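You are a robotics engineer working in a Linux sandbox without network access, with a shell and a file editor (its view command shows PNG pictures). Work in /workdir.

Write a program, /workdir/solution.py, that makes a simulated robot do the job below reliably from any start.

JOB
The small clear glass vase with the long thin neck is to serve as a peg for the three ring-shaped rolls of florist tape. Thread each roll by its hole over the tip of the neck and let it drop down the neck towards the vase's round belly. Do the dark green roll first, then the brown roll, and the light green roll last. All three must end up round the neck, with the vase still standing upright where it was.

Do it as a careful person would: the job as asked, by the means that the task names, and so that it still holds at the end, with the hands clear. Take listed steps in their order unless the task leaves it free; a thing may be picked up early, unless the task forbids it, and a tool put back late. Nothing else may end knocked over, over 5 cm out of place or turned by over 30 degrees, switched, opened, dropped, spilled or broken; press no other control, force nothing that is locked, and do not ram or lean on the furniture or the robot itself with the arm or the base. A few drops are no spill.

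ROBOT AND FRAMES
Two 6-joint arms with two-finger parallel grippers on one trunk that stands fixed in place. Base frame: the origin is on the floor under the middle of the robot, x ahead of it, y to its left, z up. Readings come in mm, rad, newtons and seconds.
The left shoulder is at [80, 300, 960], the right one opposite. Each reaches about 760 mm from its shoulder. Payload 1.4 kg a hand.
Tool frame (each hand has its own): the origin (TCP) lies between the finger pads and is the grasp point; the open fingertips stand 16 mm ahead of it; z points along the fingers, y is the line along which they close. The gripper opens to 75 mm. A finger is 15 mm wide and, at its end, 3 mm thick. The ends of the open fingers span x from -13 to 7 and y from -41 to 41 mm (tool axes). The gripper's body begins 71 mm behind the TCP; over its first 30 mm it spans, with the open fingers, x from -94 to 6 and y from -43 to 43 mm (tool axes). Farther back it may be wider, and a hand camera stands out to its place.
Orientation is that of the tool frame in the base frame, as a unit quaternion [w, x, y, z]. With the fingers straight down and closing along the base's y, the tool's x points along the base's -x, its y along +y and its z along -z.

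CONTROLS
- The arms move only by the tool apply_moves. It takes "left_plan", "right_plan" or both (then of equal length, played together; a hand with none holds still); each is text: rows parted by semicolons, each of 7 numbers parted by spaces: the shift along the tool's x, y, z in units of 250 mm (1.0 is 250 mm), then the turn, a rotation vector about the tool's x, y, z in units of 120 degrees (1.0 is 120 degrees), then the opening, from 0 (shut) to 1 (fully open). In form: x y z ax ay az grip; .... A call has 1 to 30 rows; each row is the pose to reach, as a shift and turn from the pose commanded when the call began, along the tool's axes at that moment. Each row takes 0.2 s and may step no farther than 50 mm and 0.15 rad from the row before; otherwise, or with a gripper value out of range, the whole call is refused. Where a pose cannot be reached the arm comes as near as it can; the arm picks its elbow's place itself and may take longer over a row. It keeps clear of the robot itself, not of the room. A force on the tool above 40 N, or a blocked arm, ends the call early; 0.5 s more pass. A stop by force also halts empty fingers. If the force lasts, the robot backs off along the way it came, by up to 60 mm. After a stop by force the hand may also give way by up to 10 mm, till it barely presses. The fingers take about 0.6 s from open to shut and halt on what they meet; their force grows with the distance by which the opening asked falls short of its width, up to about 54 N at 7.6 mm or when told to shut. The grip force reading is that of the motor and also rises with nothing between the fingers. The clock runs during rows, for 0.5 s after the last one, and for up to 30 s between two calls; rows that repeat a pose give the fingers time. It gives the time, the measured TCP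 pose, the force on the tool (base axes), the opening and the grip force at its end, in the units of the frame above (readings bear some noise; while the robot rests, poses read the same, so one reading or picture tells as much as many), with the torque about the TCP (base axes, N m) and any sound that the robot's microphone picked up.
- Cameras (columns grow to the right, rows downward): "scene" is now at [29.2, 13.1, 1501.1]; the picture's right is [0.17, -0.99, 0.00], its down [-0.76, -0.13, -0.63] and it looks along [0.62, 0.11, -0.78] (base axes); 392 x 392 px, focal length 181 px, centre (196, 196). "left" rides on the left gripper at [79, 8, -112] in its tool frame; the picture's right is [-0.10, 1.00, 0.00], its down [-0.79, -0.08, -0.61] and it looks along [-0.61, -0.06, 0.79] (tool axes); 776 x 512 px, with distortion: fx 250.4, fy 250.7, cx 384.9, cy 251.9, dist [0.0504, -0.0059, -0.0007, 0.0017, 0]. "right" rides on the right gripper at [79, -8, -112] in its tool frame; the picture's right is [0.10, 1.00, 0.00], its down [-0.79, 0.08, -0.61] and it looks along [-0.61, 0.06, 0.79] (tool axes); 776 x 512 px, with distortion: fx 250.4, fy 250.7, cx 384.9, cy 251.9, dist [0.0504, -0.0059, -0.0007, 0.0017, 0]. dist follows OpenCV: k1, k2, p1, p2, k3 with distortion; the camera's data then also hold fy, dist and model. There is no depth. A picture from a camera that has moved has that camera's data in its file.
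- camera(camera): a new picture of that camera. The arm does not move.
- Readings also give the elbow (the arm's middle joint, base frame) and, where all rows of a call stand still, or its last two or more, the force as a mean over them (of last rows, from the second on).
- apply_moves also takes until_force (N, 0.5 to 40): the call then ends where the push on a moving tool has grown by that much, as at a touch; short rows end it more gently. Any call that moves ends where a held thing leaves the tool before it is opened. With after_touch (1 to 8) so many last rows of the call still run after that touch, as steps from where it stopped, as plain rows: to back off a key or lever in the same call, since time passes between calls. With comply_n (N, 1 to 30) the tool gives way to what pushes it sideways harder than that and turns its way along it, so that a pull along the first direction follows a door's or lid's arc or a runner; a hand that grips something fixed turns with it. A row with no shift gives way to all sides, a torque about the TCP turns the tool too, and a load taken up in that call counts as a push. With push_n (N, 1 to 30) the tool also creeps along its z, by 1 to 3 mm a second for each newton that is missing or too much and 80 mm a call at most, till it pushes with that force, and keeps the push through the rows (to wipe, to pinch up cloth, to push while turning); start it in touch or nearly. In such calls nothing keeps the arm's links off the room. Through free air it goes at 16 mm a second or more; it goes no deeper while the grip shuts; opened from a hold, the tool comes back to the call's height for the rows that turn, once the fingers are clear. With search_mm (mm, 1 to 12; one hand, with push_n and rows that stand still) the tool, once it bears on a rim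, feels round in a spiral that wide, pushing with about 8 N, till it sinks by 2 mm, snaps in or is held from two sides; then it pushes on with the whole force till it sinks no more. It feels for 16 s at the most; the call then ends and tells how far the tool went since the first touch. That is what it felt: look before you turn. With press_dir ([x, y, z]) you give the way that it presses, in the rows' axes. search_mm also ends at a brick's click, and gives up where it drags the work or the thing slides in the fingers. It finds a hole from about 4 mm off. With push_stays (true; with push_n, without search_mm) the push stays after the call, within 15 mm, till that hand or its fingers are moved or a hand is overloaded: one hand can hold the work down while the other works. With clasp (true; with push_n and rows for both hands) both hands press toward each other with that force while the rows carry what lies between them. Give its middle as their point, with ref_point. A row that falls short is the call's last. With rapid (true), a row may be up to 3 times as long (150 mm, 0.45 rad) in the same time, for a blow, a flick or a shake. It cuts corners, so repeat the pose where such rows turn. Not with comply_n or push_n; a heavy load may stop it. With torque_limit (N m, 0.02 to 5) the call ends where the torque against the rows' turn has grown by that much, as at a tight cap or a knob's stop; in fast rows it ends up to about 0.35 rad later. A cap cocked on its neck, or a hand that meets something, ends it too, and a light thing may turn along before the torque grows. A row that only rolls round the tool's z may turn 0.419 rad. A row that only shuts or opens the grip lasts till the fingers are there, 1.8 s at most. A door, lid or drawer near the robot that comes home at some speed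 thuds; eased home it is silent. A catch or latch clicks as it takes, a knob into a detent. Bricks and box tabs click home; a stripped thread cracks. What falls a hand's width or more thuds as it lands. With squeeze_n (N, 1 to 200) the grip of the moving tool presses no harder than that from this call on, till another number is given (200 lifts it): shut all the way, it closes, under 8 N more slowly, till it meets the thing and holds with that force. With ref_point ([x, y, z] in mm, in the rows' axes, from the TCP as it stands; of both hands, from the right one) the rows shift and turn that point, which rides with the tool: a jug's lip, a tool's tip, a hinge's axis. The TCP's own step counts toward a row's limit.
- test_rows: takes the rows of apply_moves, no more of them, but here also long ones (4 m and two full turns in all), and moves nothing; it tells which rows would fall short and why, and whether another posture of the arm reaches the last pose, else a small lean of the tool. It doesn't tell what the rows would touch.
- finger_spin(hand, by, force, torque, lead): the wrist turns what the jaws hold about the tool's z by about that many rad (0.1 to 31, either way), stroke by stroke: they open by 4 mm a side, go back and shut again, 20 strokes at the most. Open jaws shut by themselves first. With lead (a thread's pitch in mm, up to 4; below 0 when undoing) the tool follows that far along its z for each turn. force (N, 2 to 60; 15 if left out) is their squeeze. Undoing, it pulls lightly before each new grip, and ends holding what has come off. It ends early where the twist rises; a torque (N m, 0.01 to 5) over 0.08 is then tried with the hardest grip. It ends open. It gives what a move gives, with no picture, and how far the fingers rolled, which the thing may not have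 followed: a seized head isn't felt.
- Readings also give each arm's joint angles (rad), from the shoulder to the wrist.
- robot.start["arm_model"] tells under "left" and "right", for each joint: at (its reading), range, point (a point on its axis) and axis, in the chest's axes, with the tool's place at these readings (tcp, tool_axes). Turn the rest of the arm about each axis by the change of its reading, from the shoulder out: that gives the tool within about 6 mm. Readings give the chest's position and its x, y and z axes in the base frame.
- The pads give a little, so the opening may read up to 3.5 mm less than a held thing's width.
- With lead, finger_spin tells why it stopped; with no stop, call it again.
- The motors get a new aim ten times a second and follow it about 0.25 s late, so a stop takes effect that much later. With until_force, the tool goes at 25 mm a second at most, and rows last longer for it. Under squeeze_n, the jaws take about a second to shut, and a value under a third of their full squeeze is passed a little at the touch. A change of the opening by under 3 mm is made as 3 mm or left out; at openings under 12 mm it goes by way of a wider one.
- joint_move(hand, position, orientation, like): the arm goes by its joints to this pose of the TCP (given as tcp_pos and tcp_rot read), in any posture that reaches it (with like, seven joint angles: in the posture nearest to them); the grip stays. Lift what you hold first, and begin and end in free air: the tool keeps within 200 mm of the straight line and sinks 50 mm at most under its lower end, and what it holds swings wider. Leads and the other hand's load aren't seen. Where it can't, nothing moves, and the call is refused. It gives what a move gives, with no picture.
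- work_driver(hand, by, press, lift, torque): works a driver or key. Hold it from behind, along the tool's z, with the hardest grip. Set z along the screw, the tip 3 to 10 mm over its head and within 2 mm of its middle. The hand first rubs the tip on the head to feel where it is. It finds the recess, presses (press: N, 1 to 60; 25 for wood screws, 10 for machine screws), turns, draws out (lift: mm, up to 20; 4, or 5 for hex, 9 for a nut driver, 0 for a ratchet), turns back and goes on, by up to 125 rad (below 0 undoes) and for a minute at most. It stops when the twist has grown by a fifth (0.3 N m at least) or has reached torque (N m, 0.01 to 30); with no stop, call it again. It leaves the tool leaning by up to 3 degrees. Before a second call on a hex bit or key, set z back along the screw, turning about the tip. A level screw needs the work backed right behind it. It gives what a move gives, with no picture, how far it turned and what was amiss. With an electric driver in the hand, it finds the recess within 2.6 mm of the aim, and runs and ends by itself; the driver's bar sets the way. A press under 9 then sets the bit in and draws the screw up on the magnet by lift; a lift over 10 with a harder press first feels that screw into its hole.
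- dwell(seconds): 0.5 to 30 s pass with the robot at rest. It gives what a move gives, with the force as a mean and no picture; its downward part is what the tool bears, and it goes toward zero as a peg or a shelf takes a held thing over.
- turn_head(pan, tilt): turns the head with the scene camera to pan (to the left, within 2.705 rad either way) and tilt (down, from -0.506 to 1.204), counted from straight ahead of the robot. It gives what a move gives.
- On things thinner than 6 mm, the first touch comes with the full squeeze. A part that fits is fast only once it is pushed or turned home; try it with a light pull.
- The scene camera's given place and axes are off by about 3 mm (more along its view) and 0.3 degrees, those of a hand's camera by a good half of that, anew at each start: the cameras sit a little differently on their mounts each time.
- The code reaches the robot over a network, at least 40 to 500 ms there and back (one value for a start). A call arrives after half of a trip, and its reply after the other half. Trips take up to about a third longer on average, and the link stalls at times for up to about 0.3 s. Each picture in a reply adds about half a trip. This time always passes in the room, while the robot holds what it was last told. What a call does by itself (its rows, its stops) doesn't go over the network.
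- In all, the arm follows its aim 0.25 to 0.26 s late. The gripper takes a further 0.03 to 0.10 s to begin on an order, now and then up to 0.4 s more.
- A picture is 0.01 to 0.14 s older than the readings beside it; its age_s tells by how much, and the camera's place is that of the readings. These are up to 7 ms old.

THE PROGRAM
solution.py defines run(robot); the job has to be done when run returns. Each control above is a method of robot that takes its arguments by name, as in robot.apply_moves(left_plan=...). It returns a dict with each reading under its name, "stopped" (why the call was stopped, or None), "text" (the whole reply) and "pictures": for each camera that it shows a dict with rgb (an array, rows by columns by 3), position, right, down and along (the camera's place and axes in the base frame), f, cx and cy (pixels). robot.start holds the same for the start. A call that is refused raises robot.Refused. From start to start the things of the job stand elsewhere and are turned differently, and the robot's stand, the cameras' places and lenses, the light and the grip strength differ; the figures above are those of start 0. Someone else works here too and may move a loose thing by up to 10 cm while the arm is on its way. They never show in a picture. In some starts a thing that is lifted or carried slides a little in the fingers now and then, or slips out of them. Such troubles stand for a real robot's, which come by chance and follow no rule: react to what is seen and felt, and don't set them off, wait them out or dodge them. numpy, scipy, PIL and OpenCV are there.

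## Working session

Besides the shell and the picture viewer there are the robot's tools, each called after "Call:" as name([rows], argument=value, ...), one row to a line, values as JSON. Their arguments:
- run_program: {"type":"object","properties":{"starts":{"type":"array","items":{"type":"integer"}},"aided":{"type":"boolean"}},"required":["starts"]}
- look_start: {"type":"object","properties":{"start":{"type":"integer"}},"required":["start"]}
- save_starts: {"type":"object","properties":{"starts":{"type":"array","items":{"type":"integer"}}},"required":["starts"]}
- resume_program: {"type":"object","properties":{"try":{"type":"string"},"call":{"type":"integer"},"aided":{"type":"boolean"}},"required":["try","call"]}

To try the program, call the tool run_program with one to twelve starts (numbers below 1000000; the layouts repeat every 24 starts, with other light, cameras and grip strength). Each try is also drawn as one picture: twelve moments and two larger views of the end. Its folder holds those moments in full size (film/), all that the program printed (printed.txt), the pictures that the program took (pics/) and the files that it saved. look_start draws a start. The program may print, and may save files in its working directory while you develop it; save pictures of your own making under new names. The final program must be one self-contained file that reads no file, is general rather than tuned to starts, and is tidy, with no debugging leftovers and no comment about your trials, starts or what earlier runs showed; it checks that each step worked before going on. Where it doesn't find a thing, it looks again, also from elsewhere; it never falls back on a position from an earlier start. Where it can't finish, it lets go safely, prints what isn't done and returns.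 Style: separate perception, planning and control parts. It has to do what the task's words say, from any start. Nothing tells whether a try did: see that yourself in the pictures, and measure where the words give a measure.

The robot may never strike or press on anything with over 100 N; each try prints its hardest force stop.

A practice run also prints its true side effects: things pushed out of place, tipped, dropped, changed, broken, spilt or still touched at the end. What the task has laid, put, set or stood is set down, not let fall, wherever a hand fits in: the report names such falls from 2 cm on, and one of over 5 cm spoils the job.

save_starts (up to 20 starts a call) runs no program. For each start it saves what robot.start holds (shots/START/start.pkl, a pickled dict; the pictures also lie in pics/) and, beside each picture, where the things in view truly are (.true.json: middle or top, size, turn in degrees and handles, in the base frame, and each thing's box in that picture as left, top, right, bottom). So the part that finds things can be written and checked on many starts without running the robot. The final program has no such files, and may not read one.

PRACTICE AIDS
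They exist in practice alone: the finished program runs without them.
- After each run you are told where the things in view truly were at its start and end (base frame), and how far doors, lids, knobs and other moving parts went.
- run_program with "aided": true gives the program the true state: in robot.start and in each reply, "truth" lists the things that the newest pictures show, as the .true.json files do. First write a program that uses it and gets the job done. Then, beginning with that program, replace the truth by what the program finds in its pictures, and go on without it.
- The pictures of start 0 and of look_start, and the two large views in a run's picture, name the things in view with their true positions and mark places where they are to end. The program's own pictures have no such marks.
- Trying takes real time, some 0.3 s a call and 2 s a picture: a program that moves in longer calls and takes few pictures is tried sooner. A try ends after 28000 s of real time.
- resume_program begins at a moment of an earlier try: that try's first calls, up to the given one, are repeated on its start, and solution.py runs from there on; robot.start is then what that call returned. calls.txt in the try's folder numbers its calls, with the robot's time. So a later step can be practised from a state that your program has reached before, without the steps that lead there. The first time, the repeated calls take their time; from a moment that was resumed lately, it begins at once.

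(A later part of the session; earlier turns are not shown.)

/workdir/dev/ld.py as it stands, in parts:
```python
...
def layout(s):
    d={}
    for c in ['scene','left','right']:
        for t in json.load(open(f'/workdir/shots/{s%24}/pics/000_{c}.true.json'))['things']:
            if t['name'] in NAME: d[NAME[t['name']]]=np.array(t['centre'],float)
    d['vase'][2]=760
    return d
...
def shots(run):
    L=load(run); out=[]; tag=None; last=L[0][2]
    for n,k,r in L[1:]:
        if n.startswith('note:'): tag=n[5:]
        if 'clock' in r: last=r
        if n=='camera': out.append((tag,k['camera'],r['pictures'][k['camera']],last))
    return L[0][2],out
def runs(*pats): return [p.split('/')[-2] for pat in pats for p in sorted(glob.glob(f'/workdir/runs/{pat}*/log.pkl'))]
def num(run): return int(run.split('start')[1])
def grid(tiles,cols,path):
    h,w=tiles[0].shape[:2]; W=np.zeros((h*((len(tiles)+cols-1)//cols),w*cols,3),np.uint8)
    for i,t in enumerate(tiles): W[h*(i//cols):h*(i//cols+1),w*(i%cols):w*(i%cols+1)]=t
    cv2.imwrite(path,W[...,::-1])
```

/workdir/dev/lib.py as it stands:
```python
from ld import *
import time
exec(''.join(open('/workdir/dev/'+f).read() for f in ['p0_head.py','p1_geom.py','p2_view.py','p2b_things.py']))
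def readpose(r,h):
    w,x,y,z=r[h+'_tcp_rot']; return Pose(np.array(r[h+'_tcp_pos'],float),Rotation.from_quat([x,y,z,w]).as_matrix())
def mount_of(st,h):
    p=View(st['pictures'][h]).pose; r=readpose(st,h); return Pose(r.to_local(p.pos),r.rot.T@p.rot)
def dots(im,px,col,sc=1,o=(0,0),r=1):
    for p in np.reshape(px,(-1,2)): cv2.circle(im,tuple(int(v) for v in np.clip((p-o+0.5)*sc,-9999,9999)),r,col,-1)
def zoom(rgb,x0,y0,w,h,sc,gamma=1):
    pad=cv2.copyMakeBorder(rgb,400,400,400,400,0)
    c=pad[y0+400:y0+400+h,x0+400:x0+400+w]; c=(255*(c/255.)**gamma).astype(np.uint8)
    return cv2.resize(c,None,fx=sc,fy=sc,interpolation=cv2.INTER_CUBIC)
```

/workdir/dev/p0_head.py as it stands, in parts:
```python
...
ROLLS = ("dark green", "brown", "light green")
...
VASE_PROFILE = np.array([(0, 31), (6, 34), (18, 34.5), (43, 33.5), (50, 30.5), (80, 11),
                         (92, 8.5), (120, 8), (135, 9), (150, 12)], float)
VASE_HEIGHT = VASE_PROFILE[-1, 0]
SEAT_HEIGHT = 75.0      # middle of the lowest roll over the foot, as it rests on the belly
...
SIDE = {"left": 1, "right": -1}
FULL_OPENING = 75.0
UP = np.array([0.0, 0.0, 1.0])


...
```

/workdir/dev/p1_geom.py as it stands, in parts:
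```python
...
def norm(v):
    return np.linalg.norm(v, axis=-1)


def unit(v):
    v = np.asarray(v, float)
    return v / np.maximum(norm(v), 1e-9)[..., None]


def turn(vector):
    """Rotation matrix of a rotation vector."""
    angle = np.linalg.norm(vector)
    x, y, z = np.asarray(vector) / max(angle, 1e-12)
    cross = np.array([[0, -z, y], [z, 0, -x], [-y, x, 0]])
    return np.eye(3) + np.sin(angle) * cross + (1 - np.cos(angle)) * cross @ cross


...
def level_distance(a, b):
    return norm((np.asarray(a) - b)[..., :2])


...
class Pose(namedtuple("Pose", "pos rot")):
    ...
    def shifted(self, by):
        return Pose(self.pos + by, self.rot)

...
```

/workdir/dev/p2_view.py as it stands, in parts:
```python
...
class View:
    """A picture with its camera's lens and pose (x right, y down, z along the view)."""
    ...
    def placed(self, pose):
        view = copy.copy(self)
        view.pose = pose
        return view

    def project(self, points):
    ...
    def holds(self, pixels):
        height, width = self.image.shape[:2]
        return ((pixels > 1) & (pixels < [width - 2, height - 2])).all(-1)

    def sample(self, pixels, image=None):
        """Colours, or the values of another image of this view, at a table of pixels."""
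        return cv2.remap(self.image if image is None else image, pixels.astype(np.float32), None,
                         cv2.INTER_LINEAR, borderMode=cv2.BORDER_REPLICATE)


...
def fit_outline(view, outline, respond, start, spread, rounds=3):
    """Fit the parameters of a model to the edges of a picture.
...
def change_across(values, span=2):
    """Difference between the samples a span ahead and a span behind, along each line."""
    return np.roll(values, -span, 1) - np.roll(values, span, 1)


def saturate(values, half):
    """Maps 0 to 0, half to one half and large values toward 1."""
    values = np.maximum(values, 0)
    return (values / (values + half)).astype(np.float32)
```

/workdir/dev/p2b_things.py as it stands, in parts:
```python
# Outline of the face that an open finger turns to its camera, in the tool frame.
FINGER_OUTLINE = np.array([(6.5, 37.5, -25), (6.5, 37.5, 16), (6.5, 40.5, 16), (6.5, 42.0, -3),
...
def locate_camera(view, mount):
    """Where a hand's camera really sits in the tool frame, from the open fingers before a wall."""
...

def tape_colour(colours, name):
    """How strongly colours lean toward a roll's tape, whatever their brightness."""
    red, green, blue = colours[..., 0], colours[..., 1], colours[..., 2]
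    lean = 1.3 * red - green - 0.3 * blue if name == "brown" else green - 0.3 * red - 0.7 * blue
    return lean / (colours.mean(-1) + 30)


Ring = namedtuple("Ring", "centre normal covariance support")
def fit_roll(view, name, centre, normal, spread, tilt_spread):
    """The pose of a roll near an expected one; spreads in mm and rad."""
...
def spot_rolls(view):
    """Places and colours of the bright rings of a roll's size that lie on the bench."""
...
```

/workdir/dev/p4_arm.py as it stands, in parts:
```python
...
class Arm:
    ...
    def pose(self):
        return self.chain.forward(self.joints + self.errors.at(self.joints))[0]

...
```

View /tmp/a.png

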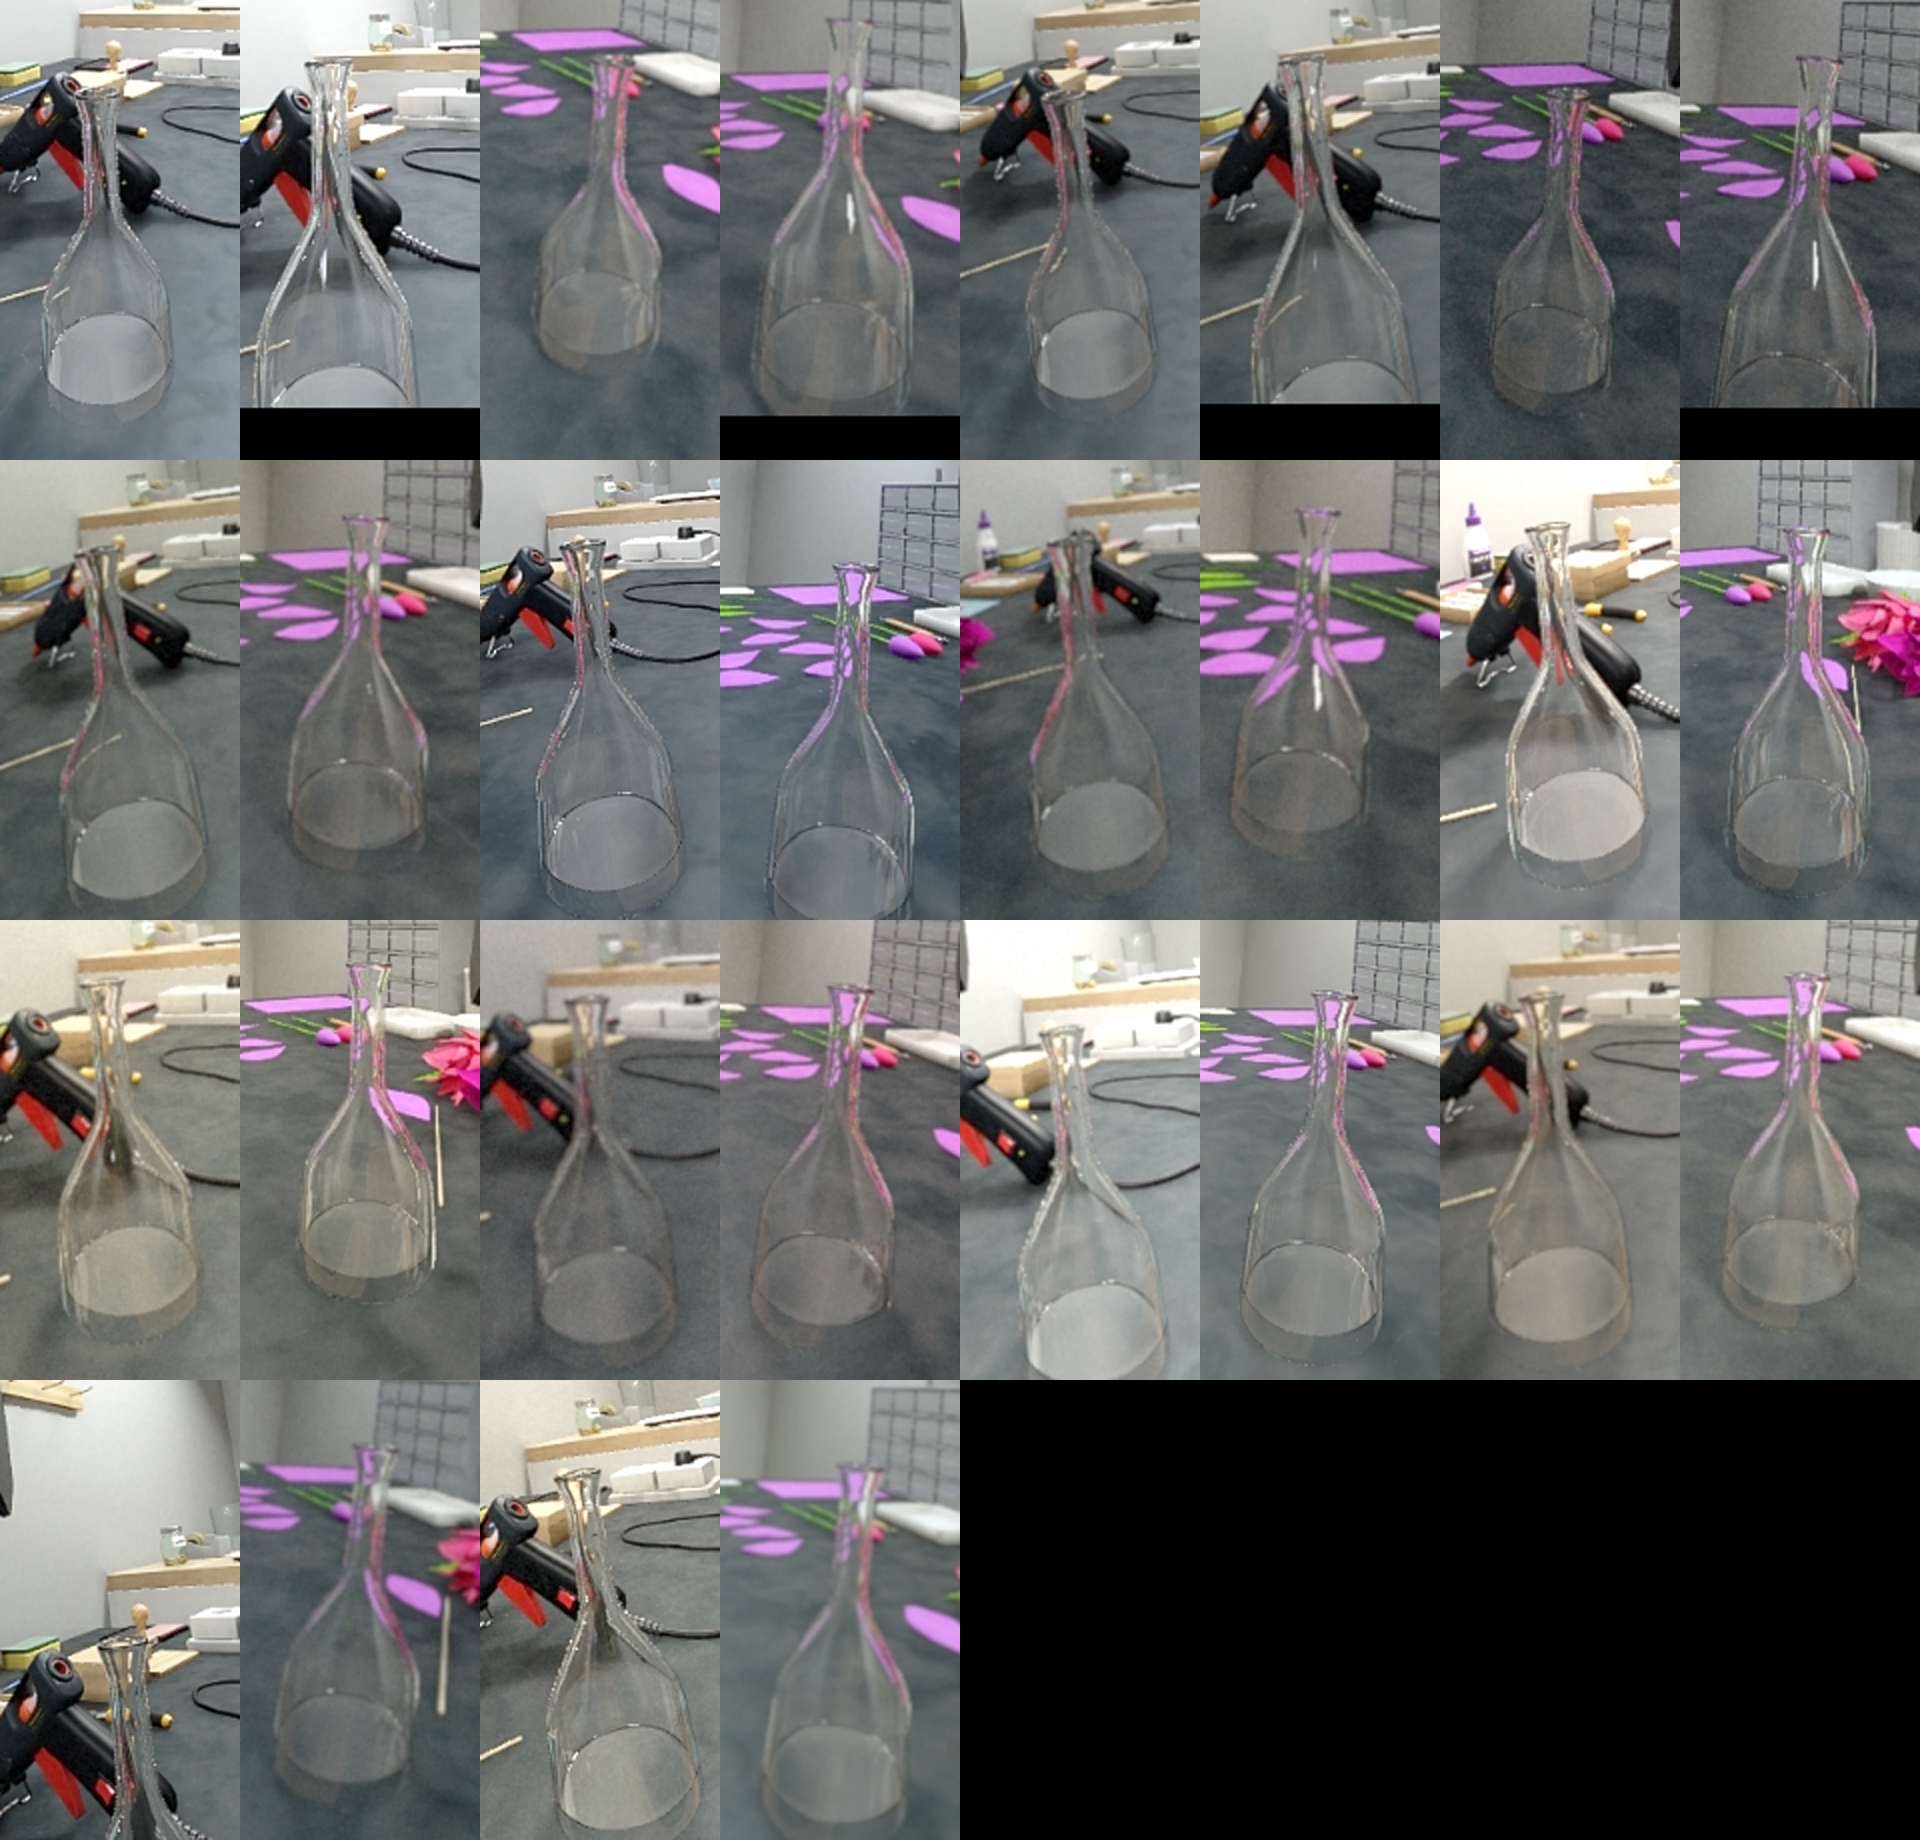

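```bash
cd /workdir/dev; python3 - <<'E'
s=open('p2b_things.py').read()
a=s.index('# Outline of the face'); b=s.index('def tape_colour')
new='''def locate_camera(view, mount, hand):
    """Where a hand's camera really sits in the tool frame, from the open fingers' dark tips
    before a wall; None if they don't show clearly."""
    view, tips = view.placed(mount), FINGERTIPS * [1, SIDE[hand], 1]
    window = np.dstack(np.meshgrid(*[np.arange(-12, 12, 0.25)] * 2))
    seen = []
    for pixels in view.project(tips)[:, None, None] + window:
        brightness = view.sample(pixels).mean(2)
        dark = brightness < (np.median(brightness[:8]) + brightness.min()) / 2
        blobs = cv2.connectedComponents(dark.astype(np.uint8))[1]
        finger = dark & (blobs == blobs[-1, brightness[-1].argmin()])
        top = finger.any(1).argmax()
        if top == 0:
            return None
        seen.append(pixels[top:top + 10][finger[top:top + 10]].mean(0))
    fit = least_squares(lambda shift: np.r_[(view.project(tips - shift) - seen).ravel(), shift / 8], np.zeros(3))
    return mount.shifted(fit.x) if abs(fit.fun).max() < 1 else None


'''
open('p2b_things.py','w').write(s[:a]+new+s[b:])
s=open('p0_head.py').read()
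s=s.replace('FULL_OPENING = 75.0\n','FULL_OPENING = 75.0\nFINGERTIPS = np.array([(5.5, 39.2, 14.3), (5.5, -39.0, 13.4)])     # as the left camera sees them\n')
s=s.replace('VASE_HEIGHT = VASE','VASE_FLOOR = (9.0, 31.0)        # height and radius of the floor inside\nVASE_HEIGHT = VASE')
open('p0_head.py','w').write(s)
E
cat > p2c_vase.py <<'E'
def vase_edges(foot, eye):
    """Points and tangents of the edges that vases at these feet show to an eye, and their kinds."""
    foot = np.asarray(foot, float)[..., None, :]
    toward = unit((eye - foot) * [1, 1, 0])
    aside = np.cross(UP, toward)
    height = np.tile(np.linspace(10, VASE_HEIGHT - 4, 32), 2)
    radius = np.interp(height, *VASE_PROFILE.T)
    slope = (np.interp(height + 2, *VASE_PROFILE.T) - np.interp(height - 2, *VASE_PROFILE.T)) / 4
    cosine = np.clip((radius + slope * (eye[2] - foot[..., 2] - height)) / level_distance(eye, foot), -0.95, 0.95)
    outward = cosine[..., None] * toward + (np.repeat([1, -1], 32) * np.sqrt(1 - cosine ** 2))[..., None] * aside
    points = [foot + radius[:, None] * outward + height[:, None] * UP]
    tangents = [(slope[:, None] * outward + UP) * np.repeat([1, -1], 32)[:, None]]
    for (level, size), count in ((VASE_FLOOR, 32), (VASE_PROFILE[-1], 16)):
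        angles = np.linspace(0, 2 * np.pi, count, endpoint=False)[:, None]
        outward = np.cos(angles) * toward + np.sin(angles) * aside
        points.append(foot + size * outward + level * UP)
        tangents.append(np.cross(UP, outward))
    return np.concatenate(points, -2), np.concatenate(tangents, -2), np.repeat(["wall", "floor", "lip"], [64, 32, 16])


def rate_vase_places(view, feet):
    """How well the picture's edges run along the outline of a vase, for each of these feet."""
    levels = cv2.GaussianBlur(np.log(view.image + 20), (0, 0), 0.8)
    gx, gy = (cv2.Sobel(levels, cv2.CV_32F, *order) / 8 for order in ((1, 0), (0, 1)))
    tensor = cv2.GaussianBlur(np.dstack([(gy * gy - gx * gx).sum(2), -2 * (gx * gy).sum(2),
                                         (gx * gx + gy * gy).sum(2)]), (0, 0), 1.2)
    grain = tensor[..., :2] / (tensor[..., 2:] + 2 * np.percentile(tensor[..., 2], 40))
    points, tangents, _ = vase_edges(feet, view.pose.pos)
    pixels = view.project(points)
    x, y = np.moveaxis(unit(view.project(points + 0.1 * tangents) - pixels), -1, 0)
    found = view.sample(pixels, grain)
    return (((x * x - y * y) * found[..., 0] + 2 * x * y * found[..., 1]) * view.holds(pixels)).mean(-1)


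def fit_vase(view, foot, spread, tilt_spread):
    """The pose of the vase near an expected foot; spreads in mm and rad."""
    points, tangents, kinds = vase_edges(foot, view.pose.pos)
    lip = foot + VASE_HEIGHT * UP

    def tilt(value):
        return turn([-value[4], value[3], 0])

    def outline(value):
        return value[:3] + (points - lip) @ tilt(value).T, tangents

    def respond(colours, _value, _across):
        levels = np.log(colours + 20)
        return saturate(norm(change_across(levels)), 0.15)

    fit = fit_outline(view, outline, respond, [*lip, 0, 0], [*np.broadcast_to(spread, 3), tilt_spread, tilt_spread])
    return Ring(fit.value[:3], tilt(fit.value) @ UP, fit.covariance, fit.support)


E
sed -i "s/'p2b_things.py'\]/'p2b_things.py','p2c_vase.py']/" lib.py
cat > t2.py <<'E'
from lib import *
tiles=[]
for run in runs('006','007'):
    st,S=shots(run); out=[]
    for tag,c,p,last in S:
        if tag=='wall':
            m=mount_of(st,c); r=locate_camera(View(p),m,c); out.append(None if r is None else r.pos-m.pos)
    print(run,*out)
# roll fits in survey views
np.set_printoptions(precision=2)
for run in runs('006','007')[:6]:
    st,S=shots(run); T=layout(num(run))
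    for tag,c,p,last in S:
        if tag!='survey2': continue
        v=View(p)
        for pos,col,bench,sc in spot_rolls(v):
            k=min(ROLLS,key=lambda k:norm(T[k]-pos))
            if norm(T[k]-pos)>50: continue
            t=time.time(); f=fit_roll(v,k,pos,UP,[8,8,8],0.05)
            print(run,c,k,f.centre-T[k],np.degrees(f.normal[:2]),np.sqrt(np.diag(f.covariance))*[1,1,1,57,57],round(f.support,2),round(time.time()-t,2))
            g=v.project(f.centre).astype(int); im=zoom(p['rgb'],g[0]-60,g[1]-60,120,120,2.5)
            a=unit(np.cross([0,1,0],f.normal)); b=np.cross(f.normal,a); an=np.linspace(0,6.28,40)[:,None]; d=np.cos(an)*a+np.sin(an)*b
            for r,l in [(34,6),(34,-6),(18.2,6)]: dots(im,v.project(f.centre+r*d+l*f.normal),(255,0,255),2.5,g-60)
            tiles.append(im)
grid(tiles,6,'/tmp/a.png')
E
python3 t2.py
```

```text
006_start96 [-0.5 -3.5  2. ] [-1.4  0.3  0.6] [-0.4 -3.4  2. ] [-1.4  0.3  0.6]
006_start97 [ 3.  -0.8 -2. ] [ 1.   0.4 -2.4] [ 3.  -0.8 -2. ] [ 1.   0.4 -2.4]
007_start100 [-0.3 -2.2  0.1] [-1.1 -1.4  2.4] [-0.3 -2.2  0.1] [-1.2 -1.4  2.4]
007_start101 [ 1.1  0.7 -0.6] [ 1.4  1.  -1.8] [ 1.1  0.7 -0.6] [ 1.4  1.  -1.8]
007_start102 [1.  1.7 0.2] [-0.2  0.1  0.5] [1.  1.7 0.1] [-0.2  0.1  0.6]
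007_start103 [-0.3 -0.8 -0.8] [-1.5 -2.5  1.3] [-0.4 -0.8 -0.8] [-1.6 -2.5  1.4]
007_start104 [ 2.3  0.9 -0.9] [ 0.6  0.2 -1.2] [ 2.3  0.9 -0.9] [ 0.6  0.2 -1.3]
007_start105 [-0.   1.7  1.7] [-1.4 -1.2 -0.1] [-0.1  1.7  1.8] [-1.5 -1.2  0.2]
007_start107 [ 2.4 -0.3 -3.1] [-1.2  1.1  1.5] [ 2.4 -0.3 -3. ] [-1.2  1.1  1.5]
007_start108 [-1.4 -0.1  1.1] [-0.7 -0.1 -2.5] [-1.3 -0.1  1. ] [-0.9 -0.  -2.2]
007_start109 [ 0.2  0.9 -0.2] [0.7 0.7 0.7] [ 0.1  0.9 -0.2] [0.6 0.7 0.9]
007_start98 [-1.1  0.7  1.1] [ 0.3 -0.5  1. ] [-1.1  0.7  1.1] [ 0.2 -0.4  1. ]
007_start99 [-0.8 -0.5  3.1] [-0.3 -0.8 -0.8] [-0.8 -0.5  3.1] [-0.3 -0.8 -0.7]
006_start96 left dark green [-3.57  6.69 -7.75] [-0.19 -2.05] [1.41 2.23 1.92 0.77 0.76] 0.64 0.03
006_start96 left brown [-2.19 10.27 -8.12] [-0.48 -2.12] [0.26 1.18 1.17 0.58 0.57] 0.53 0.03
006_start96 right light green [ 5.46 12.12 11.87] [-2.37 -2.92] [0.23 1.19 1.02 0.6  0.58] 0.69 0.03
006_start96 right brown [ 5.63 12.11  7.58] [-2.08 -2.93] [0.26 0.71 0.94 0.71 0.7 ] 0.54 0.03
006_start96 right dark green [ 7.41 12.4   9.4 ] [-2.84 -2.83] [1.3  0.89 1.51 0.86 0.89] 0.59 0.03
006_start97 left light green [-4.11 -1.96 -5.81] [1.47 0.5 ] [0.98 0.17 1.12 0.6  0.63] 0.59 0.03
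006_start97 left brown [ 0.81 -4.99 -3.89] [1.02 1.04] [0.65 0.71 1.25 0.76 0.78] 0.54 0.03
006_start97 left dark green [ 3.97 -5.21 -2.68] [1.3  0.91] [1.   1.89 1.71 0.77 0.76] 0.53 0.03
006_start97 right dark green [ 3.3   0.35 -5.15] [0.25 0.27] [0.84 0.91 1.42 0.79 0.8 ] 0.58 0.03
006_start97 right brown [ 3.82  0.25 -5.98] [0.4  0.89] [0.92 2.04 1.74 0.76 0.75] 0.55 0.03
006_start97 right light green [ 0.56 -9.07 -3.05] [0.51 0.97] [1.96 3.87 2.21 0.82 0.78] 0.69 0.03
007_start100 left light green [-6.44  5.05 -6.53] [2.12 0.55] [1.31 0.59 1.49 0.72 0.77] 0.68 0.03
007_start100 left dark green [ 2.27  6.63 -4.69] [2.42 1.15] [2.45 3.33 2.32 0.87 0.86] 0.61 0.03
007_start100 left brown [ 2.01 -0.04  0.39] [2.19 1.31] [0.61 2.08 1.51 0.68 0.66] 0.55 0.03
007_start100 right dark green [8.88 5.74 7.19] [-2.65 -0.13] [1.92 0.48 1.65 0.8  0.85] 0.53 0.03
007_start100 right light green [1.8  7.06 5.42] [-2.18 -0.57] [1.92 2.73 1.99 0.84 0.82] 0.69 0.03
007_start100 right brown [5.03 1.42 4.17] [-2.49 -0.19] [0.54 0.48 1.15 0.94 0.94] 0.47 0.03
007_start101 left light green [-1.13  2.92 -4.04] [0.88 0.  ] [1.34 0.93 1.57 0.75 0.78] 0.73 0.03
007_start101 left dark green [ 1.67  4.25 -3.66] [ 1.17 -0.13] [1.48 3.58 2.04 0.77 0.74] 0.66 0.03
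007_start101 left brown [ 1.35  1.11 -5.43] [ 1.09 -0.14] [1.34 1.95 1.82 0.78 0.77] 0.65 0.03
007_start101 right light green [-15.22 -15.26 -21.09] [2.25 4.18] [1.48 1.91 1.99 0.75 0.75] 0.7 0.03
007_start101 right brown [ -4.41 -12.62 -17.36] [1.94 3.49] [1.13 0.9  1.63 0.76 0.78] 0.59 0.03
007_start101 right dark green [  5.54 -12.53  -4.81] [2.24 3.77] [1.35 0.19 1.63 0.89 0.99] 0.41 0.03
007_start102 left dark green [-16.14   1.37 -11.23] [ 3.08 -0.25] [1.88 2.6  2.19 0.83 0.83] 0.58 0.03
007_start102 left brown [-9.03  2.76 -7.83] [2.33 0.09] [0.46 0.73 1.16 0.69 0.72] 0.55 0.03
007_start102 left light green [-5.27  1.66 -8.14] [ 3.36 -1.05] [0.99 0.24 1.46 0.94 1.06] 0.47 0.03
007_start102 right dark green [8.14 6.03 5.18] [-2.01 -0.69] [1.85 0.9  1.78 0.86 0.9 ] 0.52 0.03
007_start102 right brown [6.18 7.43 2.72] [-1.68 -0.97] [0.72 1.7  1.52 0.75 0.74] 0.53 0.03
007_start102 right light green [6.28 8.9  5.28] [-1.85 -1.41] [1.34 3.24 1.9  0.79 0.75] 0.66 0.03
007_start103 left light green [ 1.46 -3.81  1.92] [-0.05  2.28] [1.88 1.48 1.8  0.8  0.82] 0.75 0.03
007_start103 left brown [ 6.92 -8.84  2.48] [0.02 2.75] [2.13 2.75 2.05 0.85 0.84] 0.68 0.02
007_start103 left dark green [ 15.54 -23.76   4.37] [-0.11  3.75] [2.3  4.62 2.09 0.9  0.83] 0.76 0.03
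007_start103 right light green [-2.52  4.31  2.12] [-1.44  0.56] [1.97 1.84 1.94 0.82 0.84] 0.7 0.02
007_start103 right dark green [10.76  3.87  7.07] [-1.65  1.03] [1.03 0.36 0.95 0.53 0.56] 0.56 0.03
007_start103 right brown [4.57 4.99 1.77] [-1.73  0.51] [1.81 0.85 1.77 0.83 0.87] 0.55 0.02
```

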